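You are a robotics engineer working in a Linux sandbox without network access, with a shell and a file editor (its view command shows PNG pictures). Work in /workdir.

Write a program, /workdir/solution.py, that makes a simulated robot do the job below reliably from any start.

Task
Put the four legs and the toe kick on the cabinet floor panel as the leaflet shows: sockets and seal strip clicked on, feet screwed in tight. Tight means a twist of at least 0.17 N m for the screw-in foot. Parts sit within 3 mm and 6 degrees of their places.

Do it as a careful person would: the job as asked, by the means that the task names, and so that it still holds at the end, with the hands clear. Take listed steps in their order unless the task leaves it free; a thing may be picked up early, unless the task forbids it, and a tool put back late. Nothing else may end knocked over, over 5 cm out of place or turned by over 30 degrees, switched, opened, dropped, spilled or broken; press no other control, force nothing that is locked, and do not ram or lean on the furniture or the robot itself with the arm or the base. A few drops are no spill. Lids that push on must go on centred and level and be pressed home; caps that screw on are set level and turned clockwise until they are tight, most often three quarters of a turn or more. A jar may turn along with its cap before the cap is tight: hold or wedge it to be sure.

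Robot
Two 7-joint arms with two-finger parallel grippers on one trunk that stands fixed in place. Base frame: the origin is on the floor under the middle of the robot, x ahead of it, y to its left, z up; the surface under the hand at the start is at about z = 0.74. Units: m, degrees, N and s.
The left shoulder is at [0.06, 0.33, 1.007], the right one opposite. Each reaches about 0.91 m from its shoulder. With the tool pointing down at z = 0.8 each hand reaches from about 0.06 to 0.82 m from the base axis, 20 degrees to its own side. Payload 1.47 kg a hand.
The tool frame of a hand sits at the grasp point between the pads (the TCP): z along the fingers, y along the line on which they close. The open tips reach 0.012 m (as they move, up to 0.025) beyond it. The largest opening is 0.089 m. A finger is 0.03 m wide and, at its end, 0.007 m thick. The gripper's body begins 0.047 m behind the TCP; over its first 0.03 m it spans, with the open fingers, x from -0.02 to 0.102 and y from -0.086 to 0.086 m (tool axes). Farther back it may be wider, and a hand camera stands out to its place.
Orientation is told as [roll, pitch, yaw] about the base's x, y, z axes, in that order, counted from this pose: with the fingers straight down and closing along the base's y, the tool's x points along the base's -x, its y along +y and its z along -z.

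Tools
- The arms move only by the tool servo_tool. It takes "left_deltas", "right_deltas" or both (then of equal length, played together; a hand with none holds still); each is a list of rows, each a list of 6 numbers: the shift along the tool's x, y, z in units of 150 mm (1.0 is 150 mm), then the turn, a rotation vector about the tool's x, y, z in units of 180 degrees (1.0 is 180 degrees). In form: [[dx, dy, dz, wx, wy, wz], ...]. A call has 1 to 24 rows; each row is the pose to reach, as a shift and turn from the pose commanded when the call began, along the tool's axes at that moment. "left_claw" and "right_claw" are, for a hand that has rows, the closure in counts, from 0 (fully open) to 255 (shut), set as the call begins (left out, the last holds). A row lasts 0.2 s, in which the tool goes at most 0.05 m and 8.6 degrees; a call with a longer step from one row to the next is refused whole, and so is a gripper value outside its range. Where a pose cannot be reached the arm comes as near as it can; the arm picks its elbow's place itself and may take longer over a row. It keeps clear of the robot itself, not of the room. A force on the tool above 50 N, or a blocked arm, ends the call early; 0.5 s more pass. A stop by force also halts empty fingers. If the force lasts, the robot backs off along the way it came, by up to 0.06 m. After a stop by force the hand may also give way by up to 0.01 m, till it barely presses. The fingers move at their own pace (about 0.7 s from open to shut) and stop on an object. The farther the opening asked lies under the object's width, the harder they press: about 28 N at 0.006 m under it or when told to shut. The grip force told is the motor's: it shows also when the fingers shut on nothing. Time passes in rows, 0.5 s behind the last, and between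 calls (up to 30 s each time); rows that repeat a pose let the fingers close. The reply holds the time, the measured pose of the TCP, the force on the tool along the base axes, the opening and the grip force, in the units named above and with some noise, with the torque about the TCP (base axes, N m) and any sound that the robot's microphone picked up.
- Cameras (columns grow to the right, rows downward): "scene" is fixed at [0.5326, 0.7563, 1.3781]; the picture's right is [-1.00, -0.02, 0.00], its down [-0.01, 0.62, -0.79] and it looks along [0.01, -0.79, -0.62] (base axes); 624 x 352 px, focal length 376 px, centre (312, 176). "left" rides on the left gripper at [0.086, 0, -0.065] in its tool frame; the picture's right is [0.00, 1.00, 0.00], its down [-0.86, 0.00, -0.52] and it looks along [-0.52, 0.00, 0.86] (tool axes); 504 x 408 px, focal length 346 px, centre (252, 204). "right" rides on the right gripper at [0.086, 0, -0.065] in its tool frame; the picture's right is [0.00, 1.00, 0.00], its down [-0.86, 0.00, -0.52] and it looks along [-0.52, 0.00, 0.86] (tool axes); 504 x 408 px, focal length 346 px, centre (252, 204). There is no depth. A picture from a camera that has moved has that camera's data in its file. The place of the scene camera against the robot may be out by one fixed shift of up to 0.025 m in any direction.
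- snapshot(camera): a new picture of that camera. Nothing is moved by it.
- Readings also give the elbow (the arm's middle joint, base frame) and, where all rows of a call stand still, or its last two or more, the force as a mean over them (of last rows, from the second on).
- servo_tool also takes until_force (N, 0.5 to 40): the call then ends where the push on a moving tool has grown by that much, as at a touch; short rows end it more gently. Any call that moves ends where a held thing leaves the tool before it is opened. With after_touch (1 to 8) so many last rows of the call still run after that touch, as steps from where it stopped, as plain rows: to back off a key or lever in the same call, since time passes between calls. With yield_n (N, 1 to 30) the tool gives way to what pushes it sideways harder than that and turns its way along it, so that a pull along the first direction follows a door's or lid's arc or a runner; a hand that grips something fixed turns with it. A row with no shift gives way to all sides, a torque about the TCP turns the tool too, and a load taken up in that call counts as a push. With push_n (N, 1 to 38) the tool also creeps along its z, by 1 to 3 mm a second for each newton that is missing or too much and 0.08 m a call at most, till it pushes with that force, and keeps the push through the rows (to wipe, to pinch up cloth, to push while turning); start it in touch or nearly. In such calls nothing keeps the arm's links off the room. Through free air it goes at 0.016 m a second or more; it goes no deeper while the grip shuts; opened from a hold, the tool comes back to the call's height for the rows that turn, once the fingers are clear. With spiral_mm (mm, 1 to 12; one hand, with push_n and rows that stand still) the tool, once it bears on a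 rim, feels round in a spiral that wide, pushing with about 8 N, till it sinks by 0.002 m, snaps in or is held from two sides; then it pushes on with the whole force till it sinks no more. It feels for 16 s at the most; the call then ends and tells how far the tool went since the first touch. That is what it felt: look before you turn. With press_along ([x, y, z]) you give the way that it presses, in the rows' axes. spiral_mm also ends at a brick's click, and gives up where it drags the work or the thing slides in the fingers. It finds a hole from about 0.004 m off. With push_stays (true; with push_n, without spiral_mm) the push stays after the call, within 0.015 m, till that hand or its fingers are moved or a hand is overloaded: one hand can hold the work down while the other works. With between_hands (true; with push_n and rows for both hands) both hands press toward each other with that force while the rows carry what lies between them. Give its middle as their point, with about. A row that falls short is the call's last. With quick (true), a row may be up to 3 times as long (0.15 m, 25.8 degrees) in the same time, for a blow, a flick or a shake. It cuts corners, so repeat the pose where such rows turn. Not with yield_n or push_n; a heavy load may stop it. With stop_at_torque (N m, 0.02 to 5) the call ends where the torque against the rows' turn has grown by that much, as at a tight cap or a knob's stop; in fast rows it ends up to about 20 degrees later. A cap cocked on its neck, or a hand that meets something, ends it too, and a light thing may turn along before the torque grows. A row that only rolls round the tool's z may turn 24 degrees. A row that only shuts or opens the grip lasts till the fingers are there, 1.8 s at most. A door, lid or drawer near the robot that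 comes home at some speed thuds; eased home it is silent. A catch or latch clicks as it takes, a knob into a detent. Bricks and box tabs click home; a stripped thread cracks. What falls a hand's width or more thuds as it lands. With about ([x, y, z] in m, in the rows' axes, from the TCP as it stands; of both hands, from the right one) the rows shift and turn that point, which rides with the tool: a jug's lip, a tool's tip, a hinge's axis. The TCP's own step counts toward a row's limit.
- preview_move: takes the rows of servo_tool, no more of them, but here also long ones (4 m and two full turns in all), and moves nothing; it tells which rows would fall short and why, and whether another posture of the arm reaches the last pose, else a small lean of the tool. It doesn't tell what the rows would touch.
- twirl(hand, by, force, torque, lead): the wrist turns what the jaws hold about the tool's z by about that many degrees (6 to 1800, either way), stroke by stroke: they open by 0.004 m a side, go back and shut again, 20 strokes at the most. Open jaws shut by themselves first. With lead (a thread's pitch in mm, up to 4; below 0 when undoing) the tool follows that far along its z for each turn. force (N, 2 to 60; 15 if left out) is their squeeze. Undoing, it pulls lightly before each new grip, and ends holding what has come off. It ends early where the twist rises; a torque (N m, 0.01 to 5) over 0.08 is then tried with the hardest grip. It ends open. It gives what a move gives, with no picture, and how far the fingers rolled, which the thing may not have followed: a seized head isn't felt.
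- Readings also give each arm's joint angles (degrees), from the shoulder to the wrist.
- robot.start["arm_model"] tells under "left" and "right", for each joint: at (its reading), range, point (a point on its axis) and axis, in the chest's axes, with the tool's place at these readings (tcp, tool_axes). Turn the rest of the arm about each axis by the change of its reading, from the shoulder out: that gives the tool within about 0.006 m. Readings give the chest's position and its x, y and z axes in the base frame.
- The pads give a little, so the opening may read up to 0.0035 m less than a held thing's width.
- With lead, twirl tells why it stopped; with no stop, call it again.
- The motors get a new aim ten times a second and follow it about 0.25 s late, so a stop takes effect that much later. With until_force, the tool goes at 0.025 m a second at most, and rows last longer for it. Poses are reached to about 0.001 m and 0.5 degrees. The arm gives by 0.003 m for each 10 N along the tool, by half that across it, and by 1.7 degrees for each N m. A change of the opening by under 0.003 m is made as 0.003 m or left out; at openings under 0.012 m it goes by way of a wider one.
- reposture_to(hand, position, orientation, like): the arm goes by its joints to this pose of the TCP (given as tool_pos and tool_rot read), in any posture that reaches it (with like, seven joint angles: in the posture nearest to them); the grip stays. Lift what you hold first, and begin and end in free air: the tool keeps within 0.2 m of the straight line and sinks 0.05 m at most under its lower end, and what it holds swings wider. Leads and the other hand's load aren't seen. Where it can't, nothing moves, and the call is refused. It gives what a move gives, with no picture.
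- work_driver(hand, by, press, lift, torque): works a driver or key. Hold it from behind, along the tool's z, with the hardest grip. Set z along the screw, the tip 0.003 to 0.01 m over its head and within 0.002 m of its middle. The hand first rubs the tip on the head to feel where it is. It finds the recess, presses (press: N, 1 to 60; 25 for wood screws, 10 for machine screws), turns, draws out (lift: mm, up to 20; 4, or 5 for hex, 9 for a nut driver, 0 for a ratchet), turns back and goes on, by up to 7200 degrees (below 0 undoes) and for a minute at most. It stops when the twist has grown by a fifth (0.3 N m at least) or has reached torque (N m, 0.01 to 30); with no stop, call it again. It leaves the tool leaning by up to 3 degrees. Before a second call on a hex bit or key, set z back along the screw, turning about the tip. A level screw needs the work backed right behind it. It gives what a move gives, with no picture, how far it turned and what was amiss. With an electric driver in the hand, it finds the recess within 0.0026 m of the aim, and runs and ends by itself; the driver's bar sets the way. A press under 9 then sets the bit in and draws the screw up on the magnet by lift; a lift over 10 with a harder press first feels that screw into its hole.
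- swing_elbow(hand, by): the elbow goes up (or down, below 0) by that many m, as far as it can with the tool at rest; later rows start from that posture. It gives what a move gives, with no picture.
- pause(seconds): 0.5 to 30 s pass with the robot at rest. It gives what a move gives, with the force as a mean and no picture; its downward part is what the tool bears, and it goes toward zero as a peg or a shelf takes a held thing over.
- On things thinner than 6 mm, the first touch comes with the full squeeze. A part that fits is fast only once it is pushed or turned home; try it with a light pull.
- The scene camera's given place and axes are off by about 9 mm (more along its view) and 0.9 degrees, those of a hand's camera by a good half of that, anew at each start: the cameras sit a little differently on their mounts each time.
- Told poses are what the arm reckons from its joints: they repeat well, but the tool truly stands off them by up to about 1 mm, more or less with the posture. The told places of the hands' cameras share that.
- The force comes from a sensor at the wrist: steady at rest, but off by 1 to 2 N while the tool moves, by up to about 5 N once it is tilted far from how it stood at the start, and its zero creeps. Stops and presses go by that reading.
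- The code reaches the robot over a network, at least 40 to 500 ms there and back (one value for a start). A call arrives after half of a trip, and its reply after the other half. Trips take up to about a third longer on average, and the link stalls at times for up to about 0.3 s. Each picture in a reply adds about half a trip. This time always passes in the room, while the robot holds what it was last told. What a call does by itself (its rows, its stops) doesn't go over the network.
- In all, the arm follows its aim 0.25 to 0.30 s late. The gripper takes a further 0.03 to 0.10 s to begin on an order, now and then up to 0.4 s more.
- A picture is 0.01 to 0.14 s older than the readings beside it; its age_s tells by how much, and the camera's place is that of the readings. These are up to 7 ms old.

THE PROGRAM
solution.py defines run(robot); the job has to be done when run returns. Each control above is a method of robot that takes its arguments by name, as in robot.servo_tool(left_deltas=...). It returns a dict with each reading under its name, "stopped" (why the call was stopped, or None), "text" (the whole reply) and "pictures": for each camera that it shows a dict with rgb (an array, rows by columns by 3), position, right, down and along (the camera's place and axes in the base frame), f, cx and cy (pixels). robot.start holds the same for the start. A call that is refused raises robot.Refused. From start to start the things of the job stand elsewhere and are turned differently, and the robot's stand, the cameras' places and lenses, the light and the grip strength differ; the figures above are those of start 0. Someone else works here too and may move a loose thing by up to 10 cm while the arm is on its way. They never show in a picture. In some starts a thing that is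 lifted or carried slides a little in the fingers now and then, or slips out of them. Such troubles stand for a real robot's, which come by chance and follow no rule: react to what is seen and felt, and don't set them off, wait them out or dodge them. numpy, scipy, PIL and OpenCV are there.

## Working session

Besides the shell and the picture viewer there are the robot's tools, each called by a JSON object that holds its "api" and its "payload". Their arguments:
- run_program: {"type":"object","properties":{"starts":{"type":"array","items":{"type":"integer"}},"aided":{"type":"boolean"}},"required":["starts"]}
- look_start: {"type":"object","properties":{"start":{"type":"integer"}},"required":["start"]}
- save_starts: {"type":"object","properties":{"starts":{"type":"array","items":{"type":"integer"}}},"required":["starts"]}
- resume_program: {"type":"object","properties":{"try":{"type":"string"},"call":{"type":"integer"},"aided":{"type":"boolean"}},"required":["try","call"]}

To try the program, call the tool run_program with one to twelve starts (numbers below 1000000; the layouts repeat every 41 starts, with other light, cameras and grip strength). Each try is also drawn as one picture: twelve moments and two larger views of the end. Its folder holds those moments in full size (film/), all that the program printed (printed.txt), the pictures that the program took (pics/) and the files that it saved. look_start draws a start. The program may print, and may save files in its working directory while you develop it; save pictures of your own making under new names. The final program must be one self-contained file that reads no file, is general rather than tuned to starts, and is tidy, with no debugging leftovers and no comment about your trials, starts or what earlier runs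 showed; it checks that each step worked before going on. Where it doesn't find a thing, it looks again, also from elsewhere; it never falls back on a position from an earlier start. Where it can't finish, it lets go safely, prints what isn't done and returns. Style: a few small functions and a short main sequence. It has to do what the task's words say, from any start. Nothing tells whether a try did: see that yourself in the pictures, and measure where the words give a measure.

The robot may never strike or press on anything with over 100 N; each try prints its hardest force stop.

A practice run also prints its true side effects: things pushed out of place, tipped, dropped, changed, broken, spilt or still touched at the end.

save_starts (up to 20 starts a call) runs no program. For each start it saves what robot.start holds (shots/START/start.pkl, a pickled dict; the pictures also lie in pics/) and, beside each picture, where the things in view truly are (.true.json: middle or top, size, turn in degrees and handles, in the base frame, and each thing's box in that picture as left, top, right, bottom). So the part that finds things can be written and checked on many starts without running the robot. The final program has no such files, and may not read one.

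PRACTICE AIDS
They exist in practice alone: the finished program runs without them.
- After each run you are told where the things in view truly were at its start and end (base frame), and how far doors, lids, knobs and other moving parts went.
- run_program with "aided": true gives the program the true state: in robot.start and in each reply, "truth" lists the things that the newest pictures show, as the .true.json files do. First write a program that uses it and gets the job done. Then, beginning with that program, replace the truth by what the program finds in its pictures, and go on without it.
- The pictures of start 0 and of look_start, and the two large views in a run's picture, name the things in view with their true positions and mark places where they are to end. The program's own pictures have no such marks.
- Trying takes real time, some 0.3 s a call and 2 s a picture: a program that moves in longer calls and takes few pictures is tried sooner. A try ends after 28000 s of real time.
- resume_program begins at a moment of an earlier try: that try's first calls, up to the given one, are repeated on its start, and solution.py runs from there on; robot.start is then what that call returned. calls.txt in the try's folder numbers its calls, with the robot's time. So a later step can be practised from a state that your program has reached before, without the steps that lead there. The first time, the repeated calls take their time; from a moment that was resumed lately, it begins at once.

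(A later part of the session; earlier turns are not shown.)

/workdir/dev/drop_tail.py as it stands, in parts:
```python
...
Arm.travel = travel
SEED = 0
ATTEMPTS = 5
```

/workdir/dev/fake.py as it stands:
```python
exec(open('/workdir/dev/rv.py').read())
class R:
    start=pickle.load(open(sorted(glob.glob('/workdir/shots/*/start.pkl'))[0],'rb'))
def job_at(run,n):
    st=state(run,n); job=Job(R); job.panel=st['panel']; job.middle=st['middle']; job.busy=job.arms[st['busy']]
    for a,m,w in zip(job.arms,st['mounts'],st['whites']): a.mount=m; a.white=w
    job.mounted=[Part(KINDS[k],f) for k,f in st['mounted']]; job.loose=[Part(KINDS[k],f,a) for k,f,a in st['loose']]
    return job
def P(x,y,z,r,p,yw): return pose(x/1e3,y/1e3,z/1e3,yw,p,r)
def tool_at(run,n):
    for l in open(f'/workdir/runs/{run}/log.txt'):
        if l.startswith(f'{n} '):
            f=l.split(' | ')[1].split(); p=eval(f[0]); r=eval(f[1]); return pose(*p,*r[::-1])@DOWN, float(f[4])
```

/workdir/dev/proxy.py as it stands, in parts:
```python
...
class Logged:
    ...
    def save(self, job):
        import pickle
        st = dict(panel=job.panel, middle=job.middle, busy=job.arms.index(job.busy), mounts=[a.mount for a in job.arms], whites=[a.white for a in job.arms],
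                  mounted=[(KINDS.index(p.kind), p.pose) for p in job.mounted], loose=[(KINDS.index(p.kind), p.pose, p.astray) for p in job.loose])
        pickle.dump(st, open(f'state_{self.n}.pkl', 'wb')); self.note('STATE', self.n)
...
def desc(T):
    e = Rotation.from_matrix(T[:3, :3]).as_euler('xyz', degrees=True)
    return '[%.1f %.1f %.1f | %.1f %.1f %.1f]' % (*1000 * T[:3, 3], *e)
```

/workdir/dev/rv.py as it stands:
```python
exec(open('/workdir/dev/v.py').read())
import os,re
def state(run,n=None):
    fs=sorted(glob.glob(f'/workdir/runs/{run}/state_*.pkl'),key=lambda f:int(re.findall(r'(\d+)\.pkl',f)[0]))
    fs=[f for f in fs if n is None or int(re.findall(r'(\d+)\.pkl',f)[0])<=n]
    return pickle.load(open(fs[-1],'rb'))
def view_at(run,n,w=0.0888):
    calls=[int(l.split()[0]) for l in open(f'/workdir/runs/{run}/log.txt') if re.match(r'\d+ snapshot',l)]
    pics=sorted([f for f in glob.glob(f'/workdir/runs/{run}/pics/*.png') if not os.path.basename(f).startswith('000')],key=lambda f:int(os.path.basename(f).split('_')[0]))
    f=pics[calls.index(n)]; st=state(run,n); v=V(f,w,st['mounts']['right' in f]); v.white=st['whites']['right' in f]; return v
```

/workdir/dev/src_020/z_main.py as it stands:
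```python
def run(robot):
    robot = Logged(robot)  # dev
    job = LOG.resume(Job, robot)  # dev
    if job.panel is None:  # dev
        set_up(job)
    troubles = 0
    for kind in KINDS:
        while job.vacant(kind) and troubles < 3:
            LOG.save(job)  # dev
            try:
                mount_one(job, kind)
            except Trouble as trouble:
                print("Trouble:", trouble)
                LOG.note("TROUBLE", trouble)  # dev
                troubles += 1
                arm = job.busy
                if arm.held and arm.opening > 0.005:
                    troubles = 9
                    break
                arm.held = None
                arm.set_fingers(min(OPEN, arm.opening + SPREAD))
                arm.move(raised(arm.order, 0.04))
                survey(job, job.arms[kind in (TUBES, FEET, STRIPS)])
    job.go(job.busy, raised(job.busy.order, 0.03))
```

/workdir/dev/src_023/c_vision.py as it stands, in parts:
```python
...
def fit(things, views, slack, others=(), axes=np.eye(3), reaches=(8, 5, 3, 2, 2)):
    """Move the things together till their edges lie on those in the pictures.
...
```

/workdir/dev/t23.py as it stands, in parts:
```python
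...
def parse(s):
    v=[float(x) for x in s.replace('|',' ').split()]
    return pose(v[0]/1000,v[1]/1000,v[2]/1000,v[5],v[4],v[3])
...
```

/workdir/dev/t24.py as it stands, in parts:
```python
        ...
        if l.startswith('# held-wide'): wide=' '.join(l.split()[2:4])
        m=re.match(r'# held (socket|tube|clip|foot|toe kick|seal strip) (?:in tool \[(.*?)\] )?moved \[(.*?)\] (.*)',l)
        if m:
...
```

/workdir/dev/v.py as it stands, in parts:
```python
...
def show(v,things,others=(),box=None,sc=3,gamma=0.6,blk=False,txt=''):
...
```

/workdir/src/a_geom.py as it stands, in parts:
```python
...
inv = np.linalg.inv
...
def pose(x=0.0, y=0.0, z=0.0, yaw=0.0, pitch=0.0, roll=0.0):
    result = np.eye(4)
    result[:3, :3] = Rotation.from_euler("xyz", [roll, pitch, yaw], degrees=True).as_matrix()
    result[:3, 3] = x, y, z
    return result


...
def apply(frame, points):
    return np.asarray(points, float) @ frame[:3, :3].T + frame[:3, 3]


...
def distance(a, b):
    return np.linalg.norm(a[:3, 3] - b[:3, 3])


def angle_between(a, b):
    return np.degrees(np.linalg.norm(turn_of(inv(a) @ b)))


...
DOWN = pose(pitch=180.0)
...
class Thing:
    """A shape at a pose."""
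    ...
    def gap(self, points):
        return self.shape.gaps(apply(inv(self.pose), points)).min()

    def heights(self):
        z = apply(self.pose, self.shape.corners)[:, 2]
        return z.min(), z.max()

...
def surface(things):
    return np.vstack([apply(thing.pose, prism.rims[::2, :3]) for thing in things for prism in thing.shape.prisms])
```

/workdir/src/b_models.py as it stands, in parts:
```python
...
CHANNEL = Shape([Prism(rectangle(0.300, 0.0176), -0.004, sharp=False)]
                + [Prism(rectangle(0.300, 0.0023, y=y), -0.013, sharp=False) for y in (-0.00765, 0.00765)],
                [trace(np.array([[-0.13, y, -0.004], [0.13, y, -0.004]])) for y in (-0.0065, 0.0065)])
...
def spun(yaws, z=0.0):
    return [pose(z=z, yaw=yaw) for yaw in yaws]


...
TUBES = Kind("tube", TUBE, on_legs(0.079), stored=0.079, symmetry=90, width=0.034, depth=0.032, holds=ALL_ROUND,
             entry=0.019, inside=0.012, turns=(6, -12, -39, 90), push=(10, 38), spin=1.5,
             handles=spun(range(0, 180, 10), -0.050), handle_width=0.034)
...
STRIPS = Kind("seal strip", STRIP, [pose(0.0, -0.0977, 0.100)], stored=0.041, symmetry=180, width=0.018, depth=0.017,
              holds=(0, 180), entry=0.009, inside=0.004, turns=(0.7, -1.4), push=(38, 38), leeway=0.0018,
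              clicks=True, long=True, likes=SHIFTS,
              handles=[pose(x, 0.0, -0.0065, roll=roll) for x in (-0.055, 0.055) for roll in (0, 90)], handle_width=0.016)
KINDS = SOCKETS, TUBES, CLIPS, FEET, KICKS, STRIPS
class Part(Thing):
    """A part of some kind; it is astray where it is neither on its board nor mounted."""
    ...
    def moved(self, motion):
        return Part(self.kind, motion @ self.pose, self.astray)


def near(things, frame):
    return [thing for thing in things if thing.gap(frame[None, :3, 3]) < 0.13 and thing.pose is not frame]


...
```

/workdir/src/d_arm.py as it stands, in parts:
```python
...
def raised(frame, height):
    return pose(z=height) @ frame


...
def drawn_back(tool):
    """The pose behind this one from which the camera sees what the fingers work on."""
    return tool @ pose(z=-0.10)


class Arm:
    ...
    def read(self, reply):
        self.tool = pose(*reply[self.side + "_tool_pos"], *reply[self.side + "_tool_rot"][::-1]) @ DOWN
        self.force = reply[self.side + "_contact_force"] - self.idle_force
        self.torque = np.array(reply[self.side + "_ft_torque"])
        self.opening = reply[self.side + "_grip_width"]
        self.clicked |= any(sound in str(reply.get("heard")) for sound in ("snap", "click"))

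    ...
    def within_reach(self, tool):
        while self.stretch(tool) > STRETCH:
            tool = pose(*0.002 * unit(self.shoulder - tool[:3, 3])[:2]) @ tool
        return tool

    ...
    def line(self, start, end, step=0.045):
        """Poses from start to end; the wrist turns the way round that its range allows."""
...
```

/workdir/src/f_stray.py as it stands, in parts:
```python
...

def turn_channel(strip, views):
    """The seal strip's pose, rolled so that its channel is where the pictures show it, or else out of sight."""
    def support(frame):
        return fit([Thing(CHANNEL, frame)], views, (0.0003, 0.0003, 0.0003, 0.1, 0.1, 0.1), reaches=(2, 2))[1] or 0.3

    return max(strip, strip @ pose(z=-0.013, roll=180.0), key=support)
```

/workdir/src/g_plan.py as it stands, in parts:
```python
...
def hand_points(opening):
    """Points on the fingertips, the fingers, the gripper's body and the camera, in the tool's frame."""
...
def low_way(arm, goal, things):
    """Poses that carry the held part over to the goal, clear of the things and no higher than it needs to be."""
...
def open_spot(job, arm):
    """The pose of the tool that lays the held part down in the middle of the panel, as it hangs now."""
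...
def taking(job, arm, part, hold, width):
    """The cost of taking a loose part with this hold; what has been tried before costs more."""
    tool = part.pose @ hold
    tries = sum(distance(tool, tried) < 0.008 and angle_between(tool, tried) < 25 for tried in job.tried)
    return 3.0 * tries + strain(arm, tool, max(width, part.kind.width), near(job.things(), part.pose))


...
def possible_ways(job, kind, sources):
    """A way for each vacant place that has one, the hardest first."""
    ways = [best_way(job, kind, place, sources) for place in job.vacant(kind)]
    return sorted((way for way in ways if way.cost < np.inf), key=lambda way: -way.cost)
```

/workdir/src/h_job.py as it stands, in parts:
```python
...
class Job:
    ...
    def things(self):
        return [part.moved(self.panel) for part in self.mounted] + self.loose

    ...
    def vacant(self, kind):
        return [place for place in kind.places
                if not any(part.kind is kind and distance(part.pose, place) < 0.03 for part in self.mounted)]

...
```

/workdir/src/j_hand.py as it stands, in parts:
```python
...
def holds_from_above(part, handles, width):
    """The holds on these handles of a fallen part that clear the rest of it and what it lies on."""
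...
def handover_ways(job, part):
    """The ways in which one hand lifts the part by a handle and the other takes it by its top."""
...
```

```bash
cd /workdir; cat > dev/t32.py <<'E'
exec(open('/workdir/dev/fake.py').read())
# lift_anyhow / open_spot
job=job_at('023_start12',749)
print([(p.kind.name,desc(p.pose)) for p in job.mounted])
tube=Part(TUBES,P(449.0,230.4,770.1,100.6,-49.4,130.9),True)
print([(p.kind.name,desc(p.pose)) for p in job.loose if p.kind is TUBES])
job.loose.append(tube)
t=time.time()
w=handover_ways(job,tube); print('handover',len(w),time.time()-t)
kind=TUBES
grips = (kind.handles, kind.handle_width), (spun(kind.holds, -kind.depth / 2), kind.width)
options = [(taking(job, arm, tube, hold, width), arm, hold, width) for handles, width in grips for hold in holds_from_above(tube, handles, width) for arm in job.arms]
options.sort(key=lambda o:o[0])
print(len(options),time.time()-t)
for c,a,h,wd in options[:5]: print(round(c,2),a.side,desc(tube.pose@h@DOWN),wd)
c,a,h,wd=options[0]
if c<np.inf:
    a.tool=a.order=tube.pose@h; a.held=tube.moved(inv(a.tool)); a.opening=wd; job.loose.remove(tube)
    t=time.time(); s=open_spot(job,a); print('spot',desc(s@DOWN),desc(a.held.moved(s).pose),time.time()-t)
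    a.order=raised(a.order,0.025)
    t=time.time()
    for T in low_way(a,raised(s,0.06),job.things()): print(desc(T@DOWN))
    print(time.time()-t)
job=job_at('023_start21',500)
tube=Part(TUBES,P(728.2,-285.0,774.8,91.5,11.4,45.2),True)
print([(p.kind.name,desc(p.pose)) for p in job.loose if p.kind is TUBES])
job.loose.append(tube)
t=time.time(); w=handover_ways(job,tube); print('handover',len(w),time.time()-t)
for x in w: print(x.cost,x.arm.side,desc(tube.pose@x.source@DOWN))
E
python3 dev/t32.py
```

```text
[('socket', '[-0.1050 0.1000 0.0240 | 0.0 0.0 0.00]'), ('socket', '[-0.1050 -0.0550 0.0240 | 0.0 0.0 0.00]'), ('socket', '[0.1050 -0.0550 0.0240 | 0.0 0.0 -0.00]'), ('socket', '[0.1050 0.1000 0.0240 | 0.0 0.0 0.00]'), ('tube', '[0.1050 0.1000 0.0790 | 0.0 0.0 -90.00]')]
[('tube', '[0.6416 -0.1754 0.8190 | 0.0 0.0 -179.73]'), ('tube', '[0.4854 -0.1764 0.8196 | 0.0 0.0 -179.73]'), ('tube', '[0.5635 -0.1760 0.8197 | 0.0 0.0 -179.73]')]
handover 0 1.4449677467346191
220 1.8357515335083008
0.68 left [0.4424 0.2207 0.7878 | -5.0 -14.9 -130.30] 0.034
0.68 left [0.4424 0.2207 0.7878 | -5.0 -14.9 -130.30] 0.034
0.76 left [0.4449 0.2238 0.7862 | -5.6 -29.9 -128.80] 0.034
0.76 left [0.4449 0.2238 0.7862 | -5.6 -29.9 -128.80] 0.034
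0.82 left [0.4424 0.2207 0.7878 | 5.0 14.9 49.70] 0.034
spot [0.5482 0.0305 0.7947 | -5.0 -14.9 153.60] [0.5592 0.0264 0.7770 | 100.6 -49.4 54.80] 0.05996370315551758
[0.4424 0.2207 0.8273 | -5.0 -14.9 -130.30]
[0.4530 0.2017 0.8332 | -5.0 -14.9 -137.91]
[0.4636 0.1827 0.8332 | -5.0 -14.9 -145.52]
[0.4741 0.1636 0.8332 | -5.0 -14.9 -153.13]
[0.4847 0.1446 0.8332 | -5.0 -14.9 -160.74]
[0.4953 0.1256 0.8332 | -5.0 -14.9 -168.35]
[0.5059 0.1066 0.8317 | -5.0 -14.9 -175.96]
[0.5165 0.0876 0.8271 | -5.0 -14.9 176.43]
[0.5271 0.0686 0.8271 | -5.0 -14.9 168.82]
[0.5376 0.0495 0.8369 | -5.0 -14.9 161.21]
[0.5482 0.0305 0.8369 | -5.0 -14.9 153.60]
0.01683354377746582
[('tube', '[0.7439 -0.2266 0.8188 | 0.0 0.0 -2.84]'), ('tube', '[0.6659 -0.2227 0.8193 | 0.0 0.0 -2.84]')]
handover 0 0.7019848823547363
```

```bash
cd /workdir; cat > dev/t33.py <<'E'
exec(open('/workdir/dev/fake.py').read())
import sys
run=sys.argv[1]
for n in map(int,sys.argv[2:]):
    job=job_at(run,n)
    kind=next(k for k in KINDS if job.vacant(k))
    parts=[p for p in job.loose if p.kind is kind]
    t=time.time()
    ways=possible_ways(job, kind, lambda arm, hold: [(taking(job, arm, part, hold, kind.width), part) for part in parts])
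    way=ways[0]; a=way.arm
    print(kind.name,a.side,'plan %.2f'%(time.time()-t))
    a.tool=way.source.pose@way.hold; a.held=way.source.moved(inv(a.tool)); a.opening=kind.width; job.loose.remove(way.source)
    a.order=raised(a.tool,0.025)
    goal=drawn_back(job.panel@way.place@way.hold)
    t=time.time()
    path=low_way(a,goal,job.things()); dt=time.time()-t
    print('start',desc(a.order@DOWN),'goal',desc(goal@DOWN),'%.2f'%dt)
    print(' '.join('%.0f'%(1000*a.held.moved(T).heights()[0]) for T in path))
    full=[a.within_reach(tool) for s,e in zip([a.order]+path+[goal],path+[goal]) for tool in a.line(s,e)]
    print(len(path),len(full),'max step',max(distance(x,y) for x,y in zip([a.order]+full,full)),max(angle_between(x,y) for x,y in zip([a.order]+full,full)))
    pts=np.vstack([hand_points(a.opening), surface([a.held])])
    print('min gap',min(min(th.gap(apply(T,pts)) for th in job.things()) for T in full[2:]))
E
ls runs/022_start6/state_* | sed 's/.*_//;s/.pkl//' | sort -n | tr '\n' ' '; python3 dev/t33.py 022_start6 $(ls runs/022_start6/state_* | sed 's/.*_//;s/.pkl//' | sort -n | tr '\n' ' ')
```

```text
75 108 141 170 201 232 701 807 socket right plan 0.36
start [0.5148 0.2138 0.8152 | -0.0 7.0 -158.05] goal [0.7074 -0.1114 0.8892 | 0.0 7.0 -165.31] 0.03
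793 793 793 793 793 793 793 793 793 793 793 793 793 793
14 16 max step 0.02907412791013387 0.5584721016984489
min gap 0.02995670393881962
socket left plan 0.27
start [0.6065 0.2251 0.8156 | -0.0 7.0 -158.09] goal [0.7089 0.0994 0.8889 | 0.0 7.0 -165.30] 0.01
793 793 793 793 793 793 793
7 9 max step 0.027027459107445057 1.2031677900172297
min gap 0.029157760158831314
socket left plan 0.10
start [0.5053 0.3041 0.8137 | -0.0 -0.0 81.69] goal [0.5653 0.1055 0.8887 | 0.0 -0.0 -105.20] 0.04
793 793 793 793 793 793 793 793 793 793 793 793 793 793 793 793 793 793 793 793 793 793 793
23 25 max step 0.02710972943719292 7.868357767820474
min gap 0.03799531985363447
socket left plan 0.04
start [0.5972 0.3153 0.8139 | -0.0 -0.0 82.07] goal [0.5643 -0.1051 0.8892 | 0.0 -0.0 74.76] 0.03
793 793 793 793 793 798 798 798 798 798 798 798 793 793 793 793
16 18 max step 0.02851571647888851 0.4870644191782589
min gap 0.014999999999927183
tube left plan 0.70
start [0.5138 -0.2181 0.8365 | 0.0 7.0 102.58] goal [0.7079 0.1011 0.9298 | 0.0 7.0 -165.23] 0.02
793 793 797 797 797 797 797 797 793 793 793 797 797 797
14 16 max step 0.03262730758206611 7.091288356606262
min gap 0.014999999999999902
tube right plan 0.44
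start [0.5922 -0.2236 0.8372 | 0.0 7.0 -92.42] goal [0.7062 -0.1051 0.9302 | 0.0 7.0 179.86] 0.02
793 815 815 834 834 834 815 798 798 798 798 798
12 14 max step 0.03262730758206611 7.974721860258154
min gap 0.015000000000000013
tube right plan 0.42
start [0.7475 -0.2293 0.8366 | 0.0 7.0 -167.27] goal [0.5630 -0.0933 0.9305 | 0.0 7.0 104.77] 0.01
793 793 793 793 793 793 793 798 798 798 798 798
12 14 max step 0.03262730758206611 7.996681771164074
min gap 0.015000000000000013Traceback (most recent call last):
  File "/workdir/dev/t33.py", line 10, in <module>
    way=ways[0]; a=way.arm
        ~~~~^^^
IndexError: list index out of range
```

```bash
cd /workdir; awk '/^[0-9]/{n=$1} /^#/{print n, $0}' runs/023_start6/log.txt | grep -E "strip|DROP|TROUBLE" | cut -c1-170 | tail -30; for r in runs/023_*; do echo $r; awk '/^[0-9]/{n=$1} /^#/{print n, $0}' $r/log.txt | grep -E "stray seal|loose seal" | cut -c1-130; done
```

```text
1026 # ===== seal strip right cost 1.0 [602.5 -282.3 777.6 | 0.0 -0.0 12.9] -> [0.0 -97.7 100.0 | 0.0 0.0 180.0] lean 0
1031 # loose seal strip [-71.9 1.0 -0.1 | -0.0 0.0 -0.0] 0.54
1031 # TROUBLE the seal strip is not where it was
1052 # candidate seal strip [602.7 -282.3 777.5 | 0.0 -0.0 12.8] 0.59 0.65
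1052 # candidate seal strip [635.3 -175.2 775.4 | -0.0 0.0 177.5] 0.34 0.38
1052 # candidate seal strip [615.1 -156.5 784.8 | 0.0 0.0 -0.5] 0.3 0.28
1063 # ===== seal strip right cost 1.0 [602.7 -282.3 777.5 | 0.0 -0.0 12.8] -> [0.0 -97.7 100.0 | 0.0 0.0 180.0] lean 0
1068 # loose seal strip [1.2 1.1 -0.2 | 0.0 -0.0 0.0] 0.61
1074 # TROUBLE the seal strip slipped out of the fingers
1094 # candidate seal strip [601.0 -284.0 777.6 | 0.0 -0.0 13.2] 0.6 0.63
1094 # candidate seal strip [635.1 -175.1 776.0 | -0.0 -0.0 177.4] 0.34 0.37
1094 # candidate seal strip [615.0 -155.9 784.7 | 0.0 -0.0 -0.5] 0.3 0.29
1105 # ===== seal strip right cost 3.9 [601.0 -284.0 777.6 | 0.0 -0.0 13.2] -> [0.0 -97.7 100.0 | 0.0 0.0 180.0] lean 21
1110 # loose seal strip [-0.7 0.9 -0.2 | 0.0 0.0 0.0] 0.69
1114 # TROUBLE the fingers shut to 0.000 m on the seal strip
1134 # candidate seal strip [602.3 -334.4 773.0 | 0.0 0.0 15.2] 0.58 0.6
1134 # candidate seal strip [635.4 -174.8 775.0 | -0.0 0.0 177.5] 0.34 0.39
1134 # candidate seal strip [617.6 -385.4 790.1 | -0.0 0.0 177.6] 0.3 0.44
1145 # ===== seal strip right cost 1.0 [602.3 -334.4 773.0 | 0.0 0.0 15.2] -> [0.0 -97.7 100.0 | 0.0 0.0 180.0] lean 0
1150 # loose seal strip [-2.0 0.1 -0.1 | 0.0 0.0 -0.0] 0.75
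1158 # held seal strip moved [0.0 -0.0 -8.7 | 0.0 -0.0 -0.0] 0.87 0.52
1179 # check seal strip [0.0 1.7 0.2 | 0.3 -0.1 -0.1] 0.9
1179 # MEND seal strip False [0.0 1.7 0.2 | 0.3 -0.1 -0.1]
1214 # check seal strip [-2.4 0.4 -0.7 | -1.9 -1.0 -1.0] 0.65
1214 # MEND seal strip False [-2.4 0.4 -0.7 | -1.9 -1.0 -1.0]
1249 # check seal strip [2.1 1.8 -0.4 | -1.7 -1.3 -1.0] 0.58
1249 # MEND seal strip False [2.1 1.8 -0.4 | -1.7 -1.3 -1.0]
1284 # check seal strip [-6.9 1.2 -0.4 | -0.2 -0.1 0.0] 0.65
1284 # MEND seal strip False [-6.9 1.2 -0.4 | -0.2 -0.1 0.0]
1284 # TROUBLE the seal strip does not sit right in its place
runs/023_start0
1143 # loose seal strip [-0.2 0.5 -0.6 | -0.0 0.0 0.0] 0.92
1182 # stray seal strip 0.92 [372.3 -276.1 753.7 | 29.6 -0.2 89.9] 30
1191 # stray seal strip 0.94 [501.8 -47.8 746.7 | 126.8 -1.2 83.6] 127
1202 # stray seal strip 0.87 [489.9 -4.5 868.4 | 2.3 1.5 -93.4] 3
1213 # stray seal strip 1.07 [369.4 257.2 752.9 | 29.3 0.4 89.3] 29
1224 # stray seal strip 0.92 [375.2 -305.8 759.5 | 26.3 -2.4 88.4] 26
1256 # stray seal strip 0.89 [371.7 -304.6 753.3 | 30.0 -0.2 90.0] 30
1265 # stray seal strip 0.84 [488.6 -4.1 868.0 | 13.6 -1.2 -90.6] 14
1276 # stray seal strip 0.92 [399.2 -146.4 756.2 | 12.7 -1.7 -2.0] 13
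1287 # stray seal strip 1.0 [373.6 273.2 760.5 | 27.8 3.2 92.0] 28
1298 # stray seal strip 0.94 [376.4 -268.5 761.6 | 26.6 -2.1 88.6] 27
1330 # stray seal strip 0.79 [281.6 -144.1 774.3 | 0.4 1.4 139.1] 1
1339 # stray seal strip 0.88 [488.6 -4.1 867.9 | 13.4 -1.3 -90.6] 14
1350 # stray seal strip 0.87 [511.2 -7.9 756.0 | 126.7 -0.7 88.9] 127
1361 # stray seal strip 1.05 [370.3 271.4 754.6 | 29.5 1.3 90.1] 30
1372 # stray seal strip 0.92 [374.1 -268.4 757.2 | 27.4 -0.6 89.5] 27
1404 # stray seal strip 0.96 [370.4 131.5 752.6 | 29.3 -0.4 89.7] 29
1413 # stray seal strip 0.83 [488.4 -4.2 867.8 | 12.9 -1.4 -90.5] 13
1424 # stray seal strip 0.86 [490.2 -4.4 868.9 | 1.0 1.0 -92.9] 1
1435 # stray seal strip 0.94 [379.0 260.3 752.6 | 116.8 1.0 90.0] 117
1446 # stray seal strip 0.92 [375.6 -295.8 760.3 | 26.6 -2.2 88.5] 27
runs/023_start10
867 # loose seal strip [-0.3 -0.1 -0.5 | -0.0 0.0 0.1] 0.9
911 # loose seal strip [-0.6 -0.5 -0.6 | -0.0 0.0 0.1] 0.88
runs/023_start12
runs/023_start15
runs/023_start16
runs/023_start19
runs/023_start2
1229 # loose seal strip [1.0 -0.5 0.2 | -0.0 -0.0 0.0] 0.91
1271 # loose seal strip [-0.6 -0.2 -1.0 | -0.0 0.0 0.8] 0.92
runs/023_start21
runs/023_start22
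958 # loose seal strip [-0.4 -0.1 -0.5 | -0.0 0.0 0.0] 0.8
1002 # loose seal strip [-0.2 -0.6 -0.2 | -0.0 0.0 0.1] 0.77
runs/023_start4
1057 # loose seal strip [-0.4 -0.0 -0.3 | -0.0 0.0 0.0] 0.9
1101 # loose seal strip [-0.3 0.0 -0.4 | 0.0 0.0 -0.0] 0.76
runs/023_start6
987 # loose seal strip [0.2 0.4 -0.8 | -0.0 -0.0 0.1] 0.93
1031 # loose seal strip [-71.9 1.0 -0.1 | -0.0 0.0 -0.0] 0.54
1068 # loose seal strip [1.2 1.1 -0.2 | 0.0 -0.0 0.0] 0.61
1110 # loose seal strip [-0.7 0.9 -0.2 | 0.0 0.0 0.0] 0.69
1150 # loose seal strip [-2.0 0.1 -0.1 | 0.0 0.0 -0.0] 0.75
runs/023_start8
```

```bash
cd /workdir; cat > dev/t34.py <<'E'
exec(open('/workdir/dev/fake.py').read())
def sup(frame,views): return fit([Thing(CHANNEL, frame)], views, (0.0003, 0.0003, 0.0003, 0.1, 0.1, 0.1), reaches=(2, 2))[1]
ims=[]
def case(run,n,guess=None):
    v=view_at(run,n)
    if guess is None:
        l=[l for l in os.popen(f"awk '/^[0-9]/{{n=$1}} /^#/{{print n, $0}}' runs/{run}/log.txt") if '===== seal' in l and int(l.split()[0])<n][-1]
        x,y,z,r,p,yw=map(float,re.findall(r'\[(.*?)\]',l)[0].replace('|','').split()); guess=P(x,y,z,r,p,yw)
    f,s=fit([Part(STRIPS,guess)],[v],(0.002,0.002,0.002,3,3,3))
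    g=f@pose(z=-0.013,roll=180)
    print(run,n,desc(f),round(s,2),'as is %.2f flipped %.2f'%(sup(f,[v]),sup(g,[v])))
    ims.append(show(v,[Thing(CHANNEL,g)],box=(252,204,70),txt=f'{run} {n}'))
for n in (987,1031,1068,1110,1150): case('023_start6',n)
for r,n in (('023_start10',867),('023_start10',911),('023_start2',1271),('023_start22',958),('023_start22',1002),('023_start4',1101),('023_start0',1143)): case(r,n)
save(ims,4,0.75)
E
python3 dev/t34.py
```

```text
023_start6 987 [0.6247 -0.3867 0.7806 | -0.1 -0.1 -2.49] 0.94 as is 0.00 flipped 0.00
023_start6 1031 [0.6024 -0.2817 0.7777 | -5.5 -1.1 12.60] 0.56 as is 0.00 flipped 0.00
023_start6 1068 [0.6025 -0.2816 0.7776 | -4.2 -1.0 12.62] 0.57 as is 0.00 flipped 1.00
023_start6 1110 [0.6009 -0.2830 0.7769 | 0.6 -0.8 13.02] 0.69 as is 0.00 flipped 1.00
023_start6 1150 [0.6018 -0.3342 0.7720 | 0.5 0.6 15.37] 0.74 as is 0.00 flipped 0.93
023_start10 867 [0.5758 -0.4398 0.7798 | -0.3 0.1 0.13] 0.89 as is 0.00 flipped 0.00
023_start10 911 [0.5752 -0.4395 0.7797 | -0.3 0.3 0.16] 0.87 as is 0.00 flipped 0.00
023_start2 1271 [0.4899 -0.1697 0.7732 | 12.6 0.3 38.02] 0.74 as is 0.00 flipped 0.00
023_start22 958 [0.6267 -0.2918 0.7804 | -13.0 0.3 0.32] 0.78 as is 0.00 flipped 0.15
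023_start22 1002 [0.6267 -0.2912 0.7804 | -0.4 0.1 0.46] 0.76 as is 0.00 flipped 0.00
023_start4 1101 [0.4732 -0.2901 0.7731 | -12.3 0.2 -160.35] 0.71 as is 0.00 flipped 0.00
023_start0 1143 [0.5742 -0.3897 0.7804 | -0.9 0.1 0.01] 0.92 as is 0.00 flipped 0.00
```

View /workdir/dev/m.png

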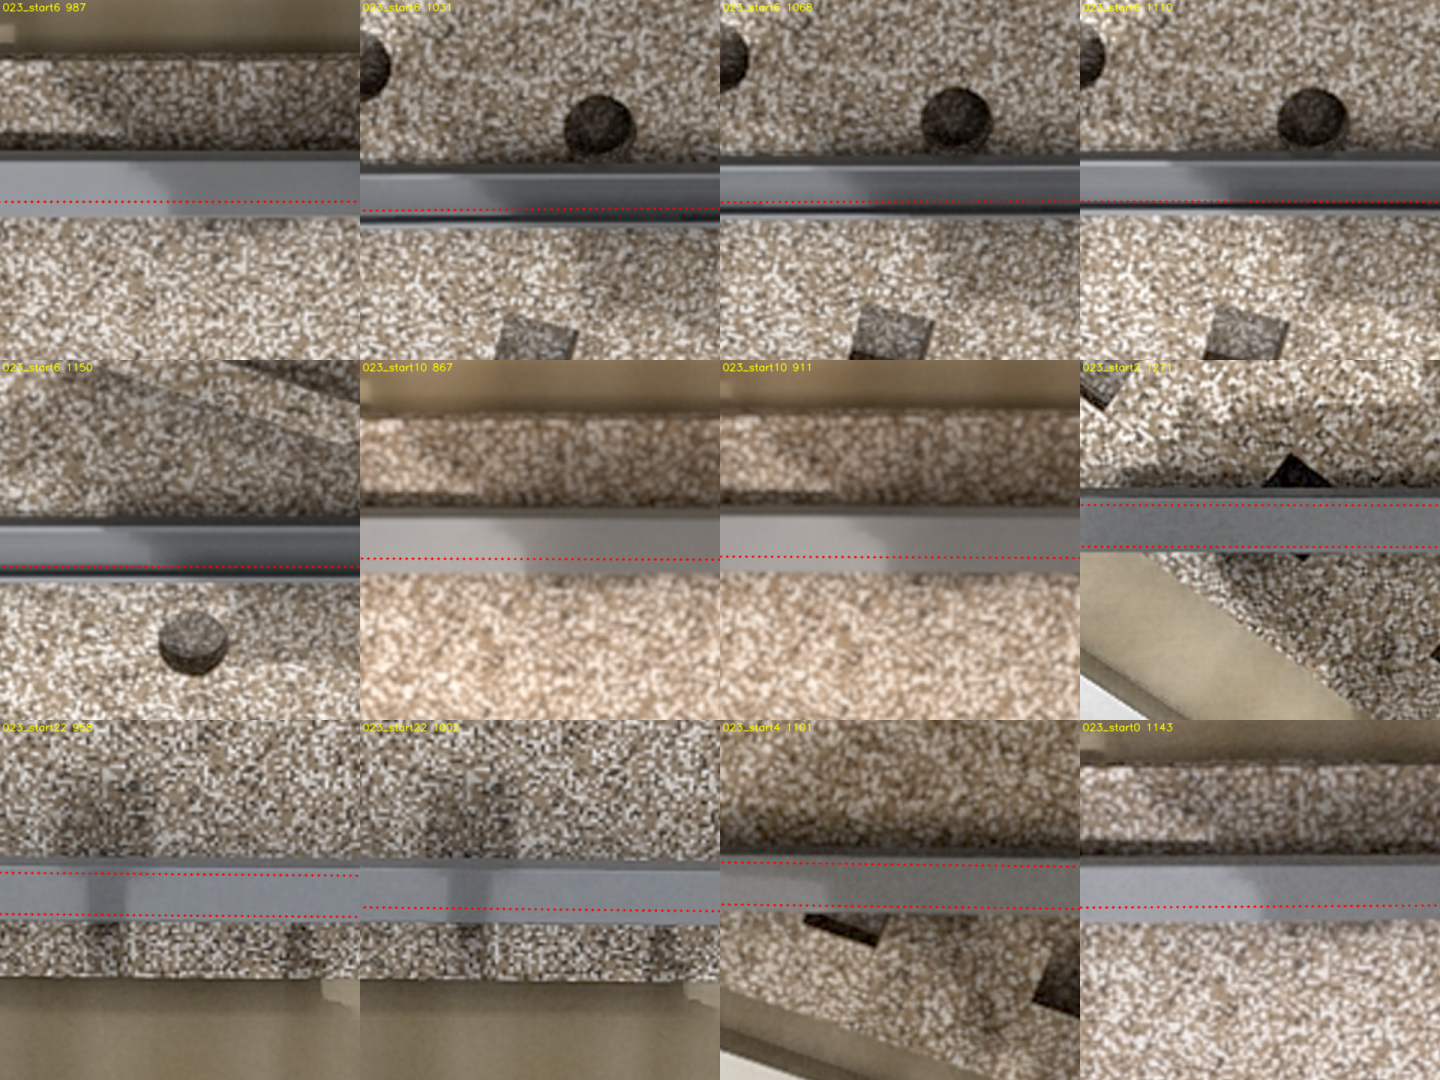

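```bash
cd /workdir; python3 - <<'E'
exec(open('dev/ed1.py').read().split('\n\n\n')[0]) if False else None
import re
f='src/f_stray.py'; s=open(f).read()
i=s.index('def turn_channel')
s=s[:i]+'''def turn_channel(strip, views):
    """The seal strip's pose, rolled so that its channel is where the pictures show it, or else underneath."""
    def support(frame):
        return fit([Thing(CHANNEL, frame)], views, (0.0003, 0.0003, 0.0003, 0.1, 0.1, 0.1), reaches=(2, 2))[1]

    frames = sorted((strip, strip @ pose(z=-0.013, roll=180.0)), key=tilt_of)
    return max(frames, key=lambda frame: max(support(frame), 0.3))


'''
open(f,'w').write(s)
E
cat >> dev/t32.py <<'E'
options = [(taking(job, arm, tube, hold, width), arm, hold, width) for handles, width in grips for hold in holds_from_above(tube, handles, width) for arm in job.arms]
options.sort(key=lambda o:o[0])
for c,a,h,wd in options[:5]: print(round(c,2),a.side,desc(tube.pose@h@DOWN),wd)
print([(p.kind.name,desc(p.pose)) for p in near(job.things(),tube.pose)])
E
python3 dev/t32.py | tail -8; head -c 1500 dev/ed1.py
```

```text
[('tube', '[0.7439 -0.2266 0.8188 | 0.0 0.0 -2.84]'), ('tube', '[0.6659 -0.2227 0.8193 | 0.0 0.0 -2.84]')]
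handover 0 0.7264454364776611
inf left [0.6972 -0.2452 0.7916 | 21.4 -0.0 135.48] 0.034
inf right [0.6972 -0.2452 0.7916 | 21.4 -0.0 135.48] 0.034
inf left [0.6945 -0.2420 0.7927 | 22.1 13.9 141.06] 0.034
inf right [0.6945 -0.2420 0.7927 | 22.1 13.9 141.06] 0.034
inf left [0.7005 -0.2479 0.7927 | 22.1 -13.9 129.90] 0.034
[('tube', '[0.7439 -0.2266 0.8188 | 0.0 0.0 -2.84]'), ('tube', '[0.6659 -0.2227 0.8193 | 0.0 0.0 -2.84]'), ('foot', '[0.7402 -0.3060 0.7903 | -0.0 0.0 11.58]'), ('foot', '[0.6611 -0.3016 0.7899 | -0.0 0.0 11.63]'), ('foot', '[0.5832 -0.2977 0.7900 | -0.0 -0.0 9.90]'), ('seal strip', '[0.6187 -0.3830 0.7803 | 0.0 -0.0 -3.13]')]
import re
def sub(f,a,b,n=1):
    p='/workdir/src/'+f; s=open(p).read(); assert s.count(a)>=1,(f,a); assert n==0 or s.count(a)==n,(f,a,s.count(a)); open(p,'w').write(s.replace(a,b))
if __name__=='__main__':
    sub('b_models.py','''LOBES = circle(0.0243 + 0.0007 * np.cos(np.arange(96) * np.pi / 4))
FOOT = Shape([Prism(circle(0.0238), -0.0145, sharp=False), Prism(circle(0.0236), -0.023, -0.0145, taper=0.6),
              Prism(circle(0.0098), -0.045, -0.023)], [rim(LOBES), rim(LOBES, -0.0145)])
''','''LOBES = 0.0243 + 0.0007 * np.cos(np.arange(96) * np.pi / 4)
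FOOT = Shape([Prism(circle(0.0230), -0.002, sharp=False), Prism(circle(0.0236), -0.014, -0.0018, sharp=False),
              Prism(circle(0.0236), -0.023, -0.014, sharp=False, taper=0.6), Prism(circle(0.0104), -0.0445, -0.023)],
             [rim(circle(LOBES - 0.0006)), rim(circle(LOBES), -0.0018), rim(circle(LOBES), -0.014),
              rim(circle(0.0142), -0.023)])
''')
    sub('b_models.py','''    play: float             # it is turned this much each way where it catches
''','''    turns: tuple            # it is turned by these angles, one after the other, where it catches
''')
    sub('b_models.py','''    clicks: bool = False
''','''    spin: float = 10.0      # how far a picture of it in the hand may change its yaw
    clicks: bool = False
''')
    sub('b_models.py','play=2.0, push=(38, 38)','turns=(2, -4), push=(38, 38)')
    sub('b_models.py','''play=6.0, push=(10, 38), likes=spun(range(15, 90, 15)),
         
```

```bash
cd /workdir; sed -i 's/^SEED = 0/SEED = 1/' dev/drop_tail.py; cat src/z_main.py dev/drop_tail.py > dev/drop_main.py; dev/build.sh dev/drop_main.py; rm -rf dev/src_024; cp -r src dev/src_024; cat > dev/undef.py <<'E'
import ast,builtins,sys,symtable
src=open(sys.argv[1]).read(); tree=ast.parse(src)
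top=symtable.symtable(src,'s','exec')
defined={s.get_name() for s in top.get_symbols() if s.is_assigned() or s.is_imported() or s.is_namespace()}|set(dir(builtins))
used=set()
def walk(t):
    for s in t.get_symbols():
        if s.is_referenced() and (s.is_global() or t is top):
            used.add(s.get_name())
            if s.get_name() not in defined: print('UNDEFINED',s.get_name(),'in',t.get_name())
        if t is not top and t.get_type()=='function' and s.is_local() and not s.is_referenced() and s.get_name() not in('_','self','.0'):
            if not any(s.get_name() in c.get_identifiers() for c in t.get_children()): print('unused local',s.get_name(),'in',t.get_name())
    for c in t.get_children(): walk(c)
walk(top)
print('unused globals',defined-used-set(dir(builtins)))
attrs={n.attr for n in ast.walk(tree) if isinstance(n,ast.Attribute) and isinstance(n.ctx,ast.Load)}
for c in tree.body:
    if isinstance(c,ast.ClassDef):
        for m in c.body:
            n=m.name if isinstance(m,ast.FunctionDef) else m.target.id if isinstance(m,ast.AnnAssign) else None
            if n and n not in attrs and n!='__init__': print('unused member',c.name,n)
print('long lines',[(i+1,len(l)) for i,l in enumerate(src.split('\n')) if len(l)>120])
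E
python3 dev/undef.py solution.py | cut -c1-400
```

```text
1741 solution.py
unused local eye in edges
unused local points in gaps
unused local z in on_legs
unused local z in spun
unused local frame in near
unused local tool in fingers
unused local shape in fingers
unused local across in edge_errors
unused local change in line
unused local sink in turn
unused local axis in turn
UNDEFINED LOG in calibrate
unused local face in calibrate
unused local shape in matches
UNDEFINED LOG in find_standing
unused local grid in plastic_map
unused local spins in attitudes
unused local views in stray_matches
unused local masks in stray_matches
unused local swept in strain
unused local place in turned_places
unused local hold in putting
unused local sources in possible_ways
unused local robot in __init__
unused local height in go
unused local target in look_round
unused local side in look_round
UNDEFINED LOG in follow_panel
UNDEFINED LOG in inspect
UNDEFINED LOG in search
unused local before in take_stock
UNDEFINED LOG in measure_loose
unused local spins in measure_held
unused local pivot in measure_held
UNDEFINED LOG in measure_held
UNDEFINED LOG in measure_slide
UNDEFINED LOG in measure_panel
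UNDEFINED LOG in measure_goal
UNDEFINED LOG in measure_placed
UNDEFINED LOG in lead_in
UNDEFINED LOG in push_home
UNDEFINED LOG in settle
UNDEFINED LOG in tighten
UNDEFINED RESUME in resume
unused local job in lambda
unused local job in lambda
unused local arm in lambda
unused local hold in lambda
UNDEFINED LOG in fetch
UNDEFINED LOG in persist
UNDEFINED LOG in run
UNDEFINED LOG in set_up
UNDEFINED LOG in travel
unused globals {'run', 'OUTER', '_', 'INNER'}
unused member Logged __getattr__
long lines [(193, 122), (262, 122), (510, 122), (740, 132), (785, 121), (832, 123), (1081, 130), (1139, 143), (1167, 126), (1559, 156), (1560, 147), (1568, 134), (1576, 144), (1579, 141), (1591, 161), (1593, 146), (1598, 147), (1600, 416), (1601, 214), (1618, 123), (1627, 172), (1633, 149), (1700, 123), (1710, 121), (1729, 125)]
```

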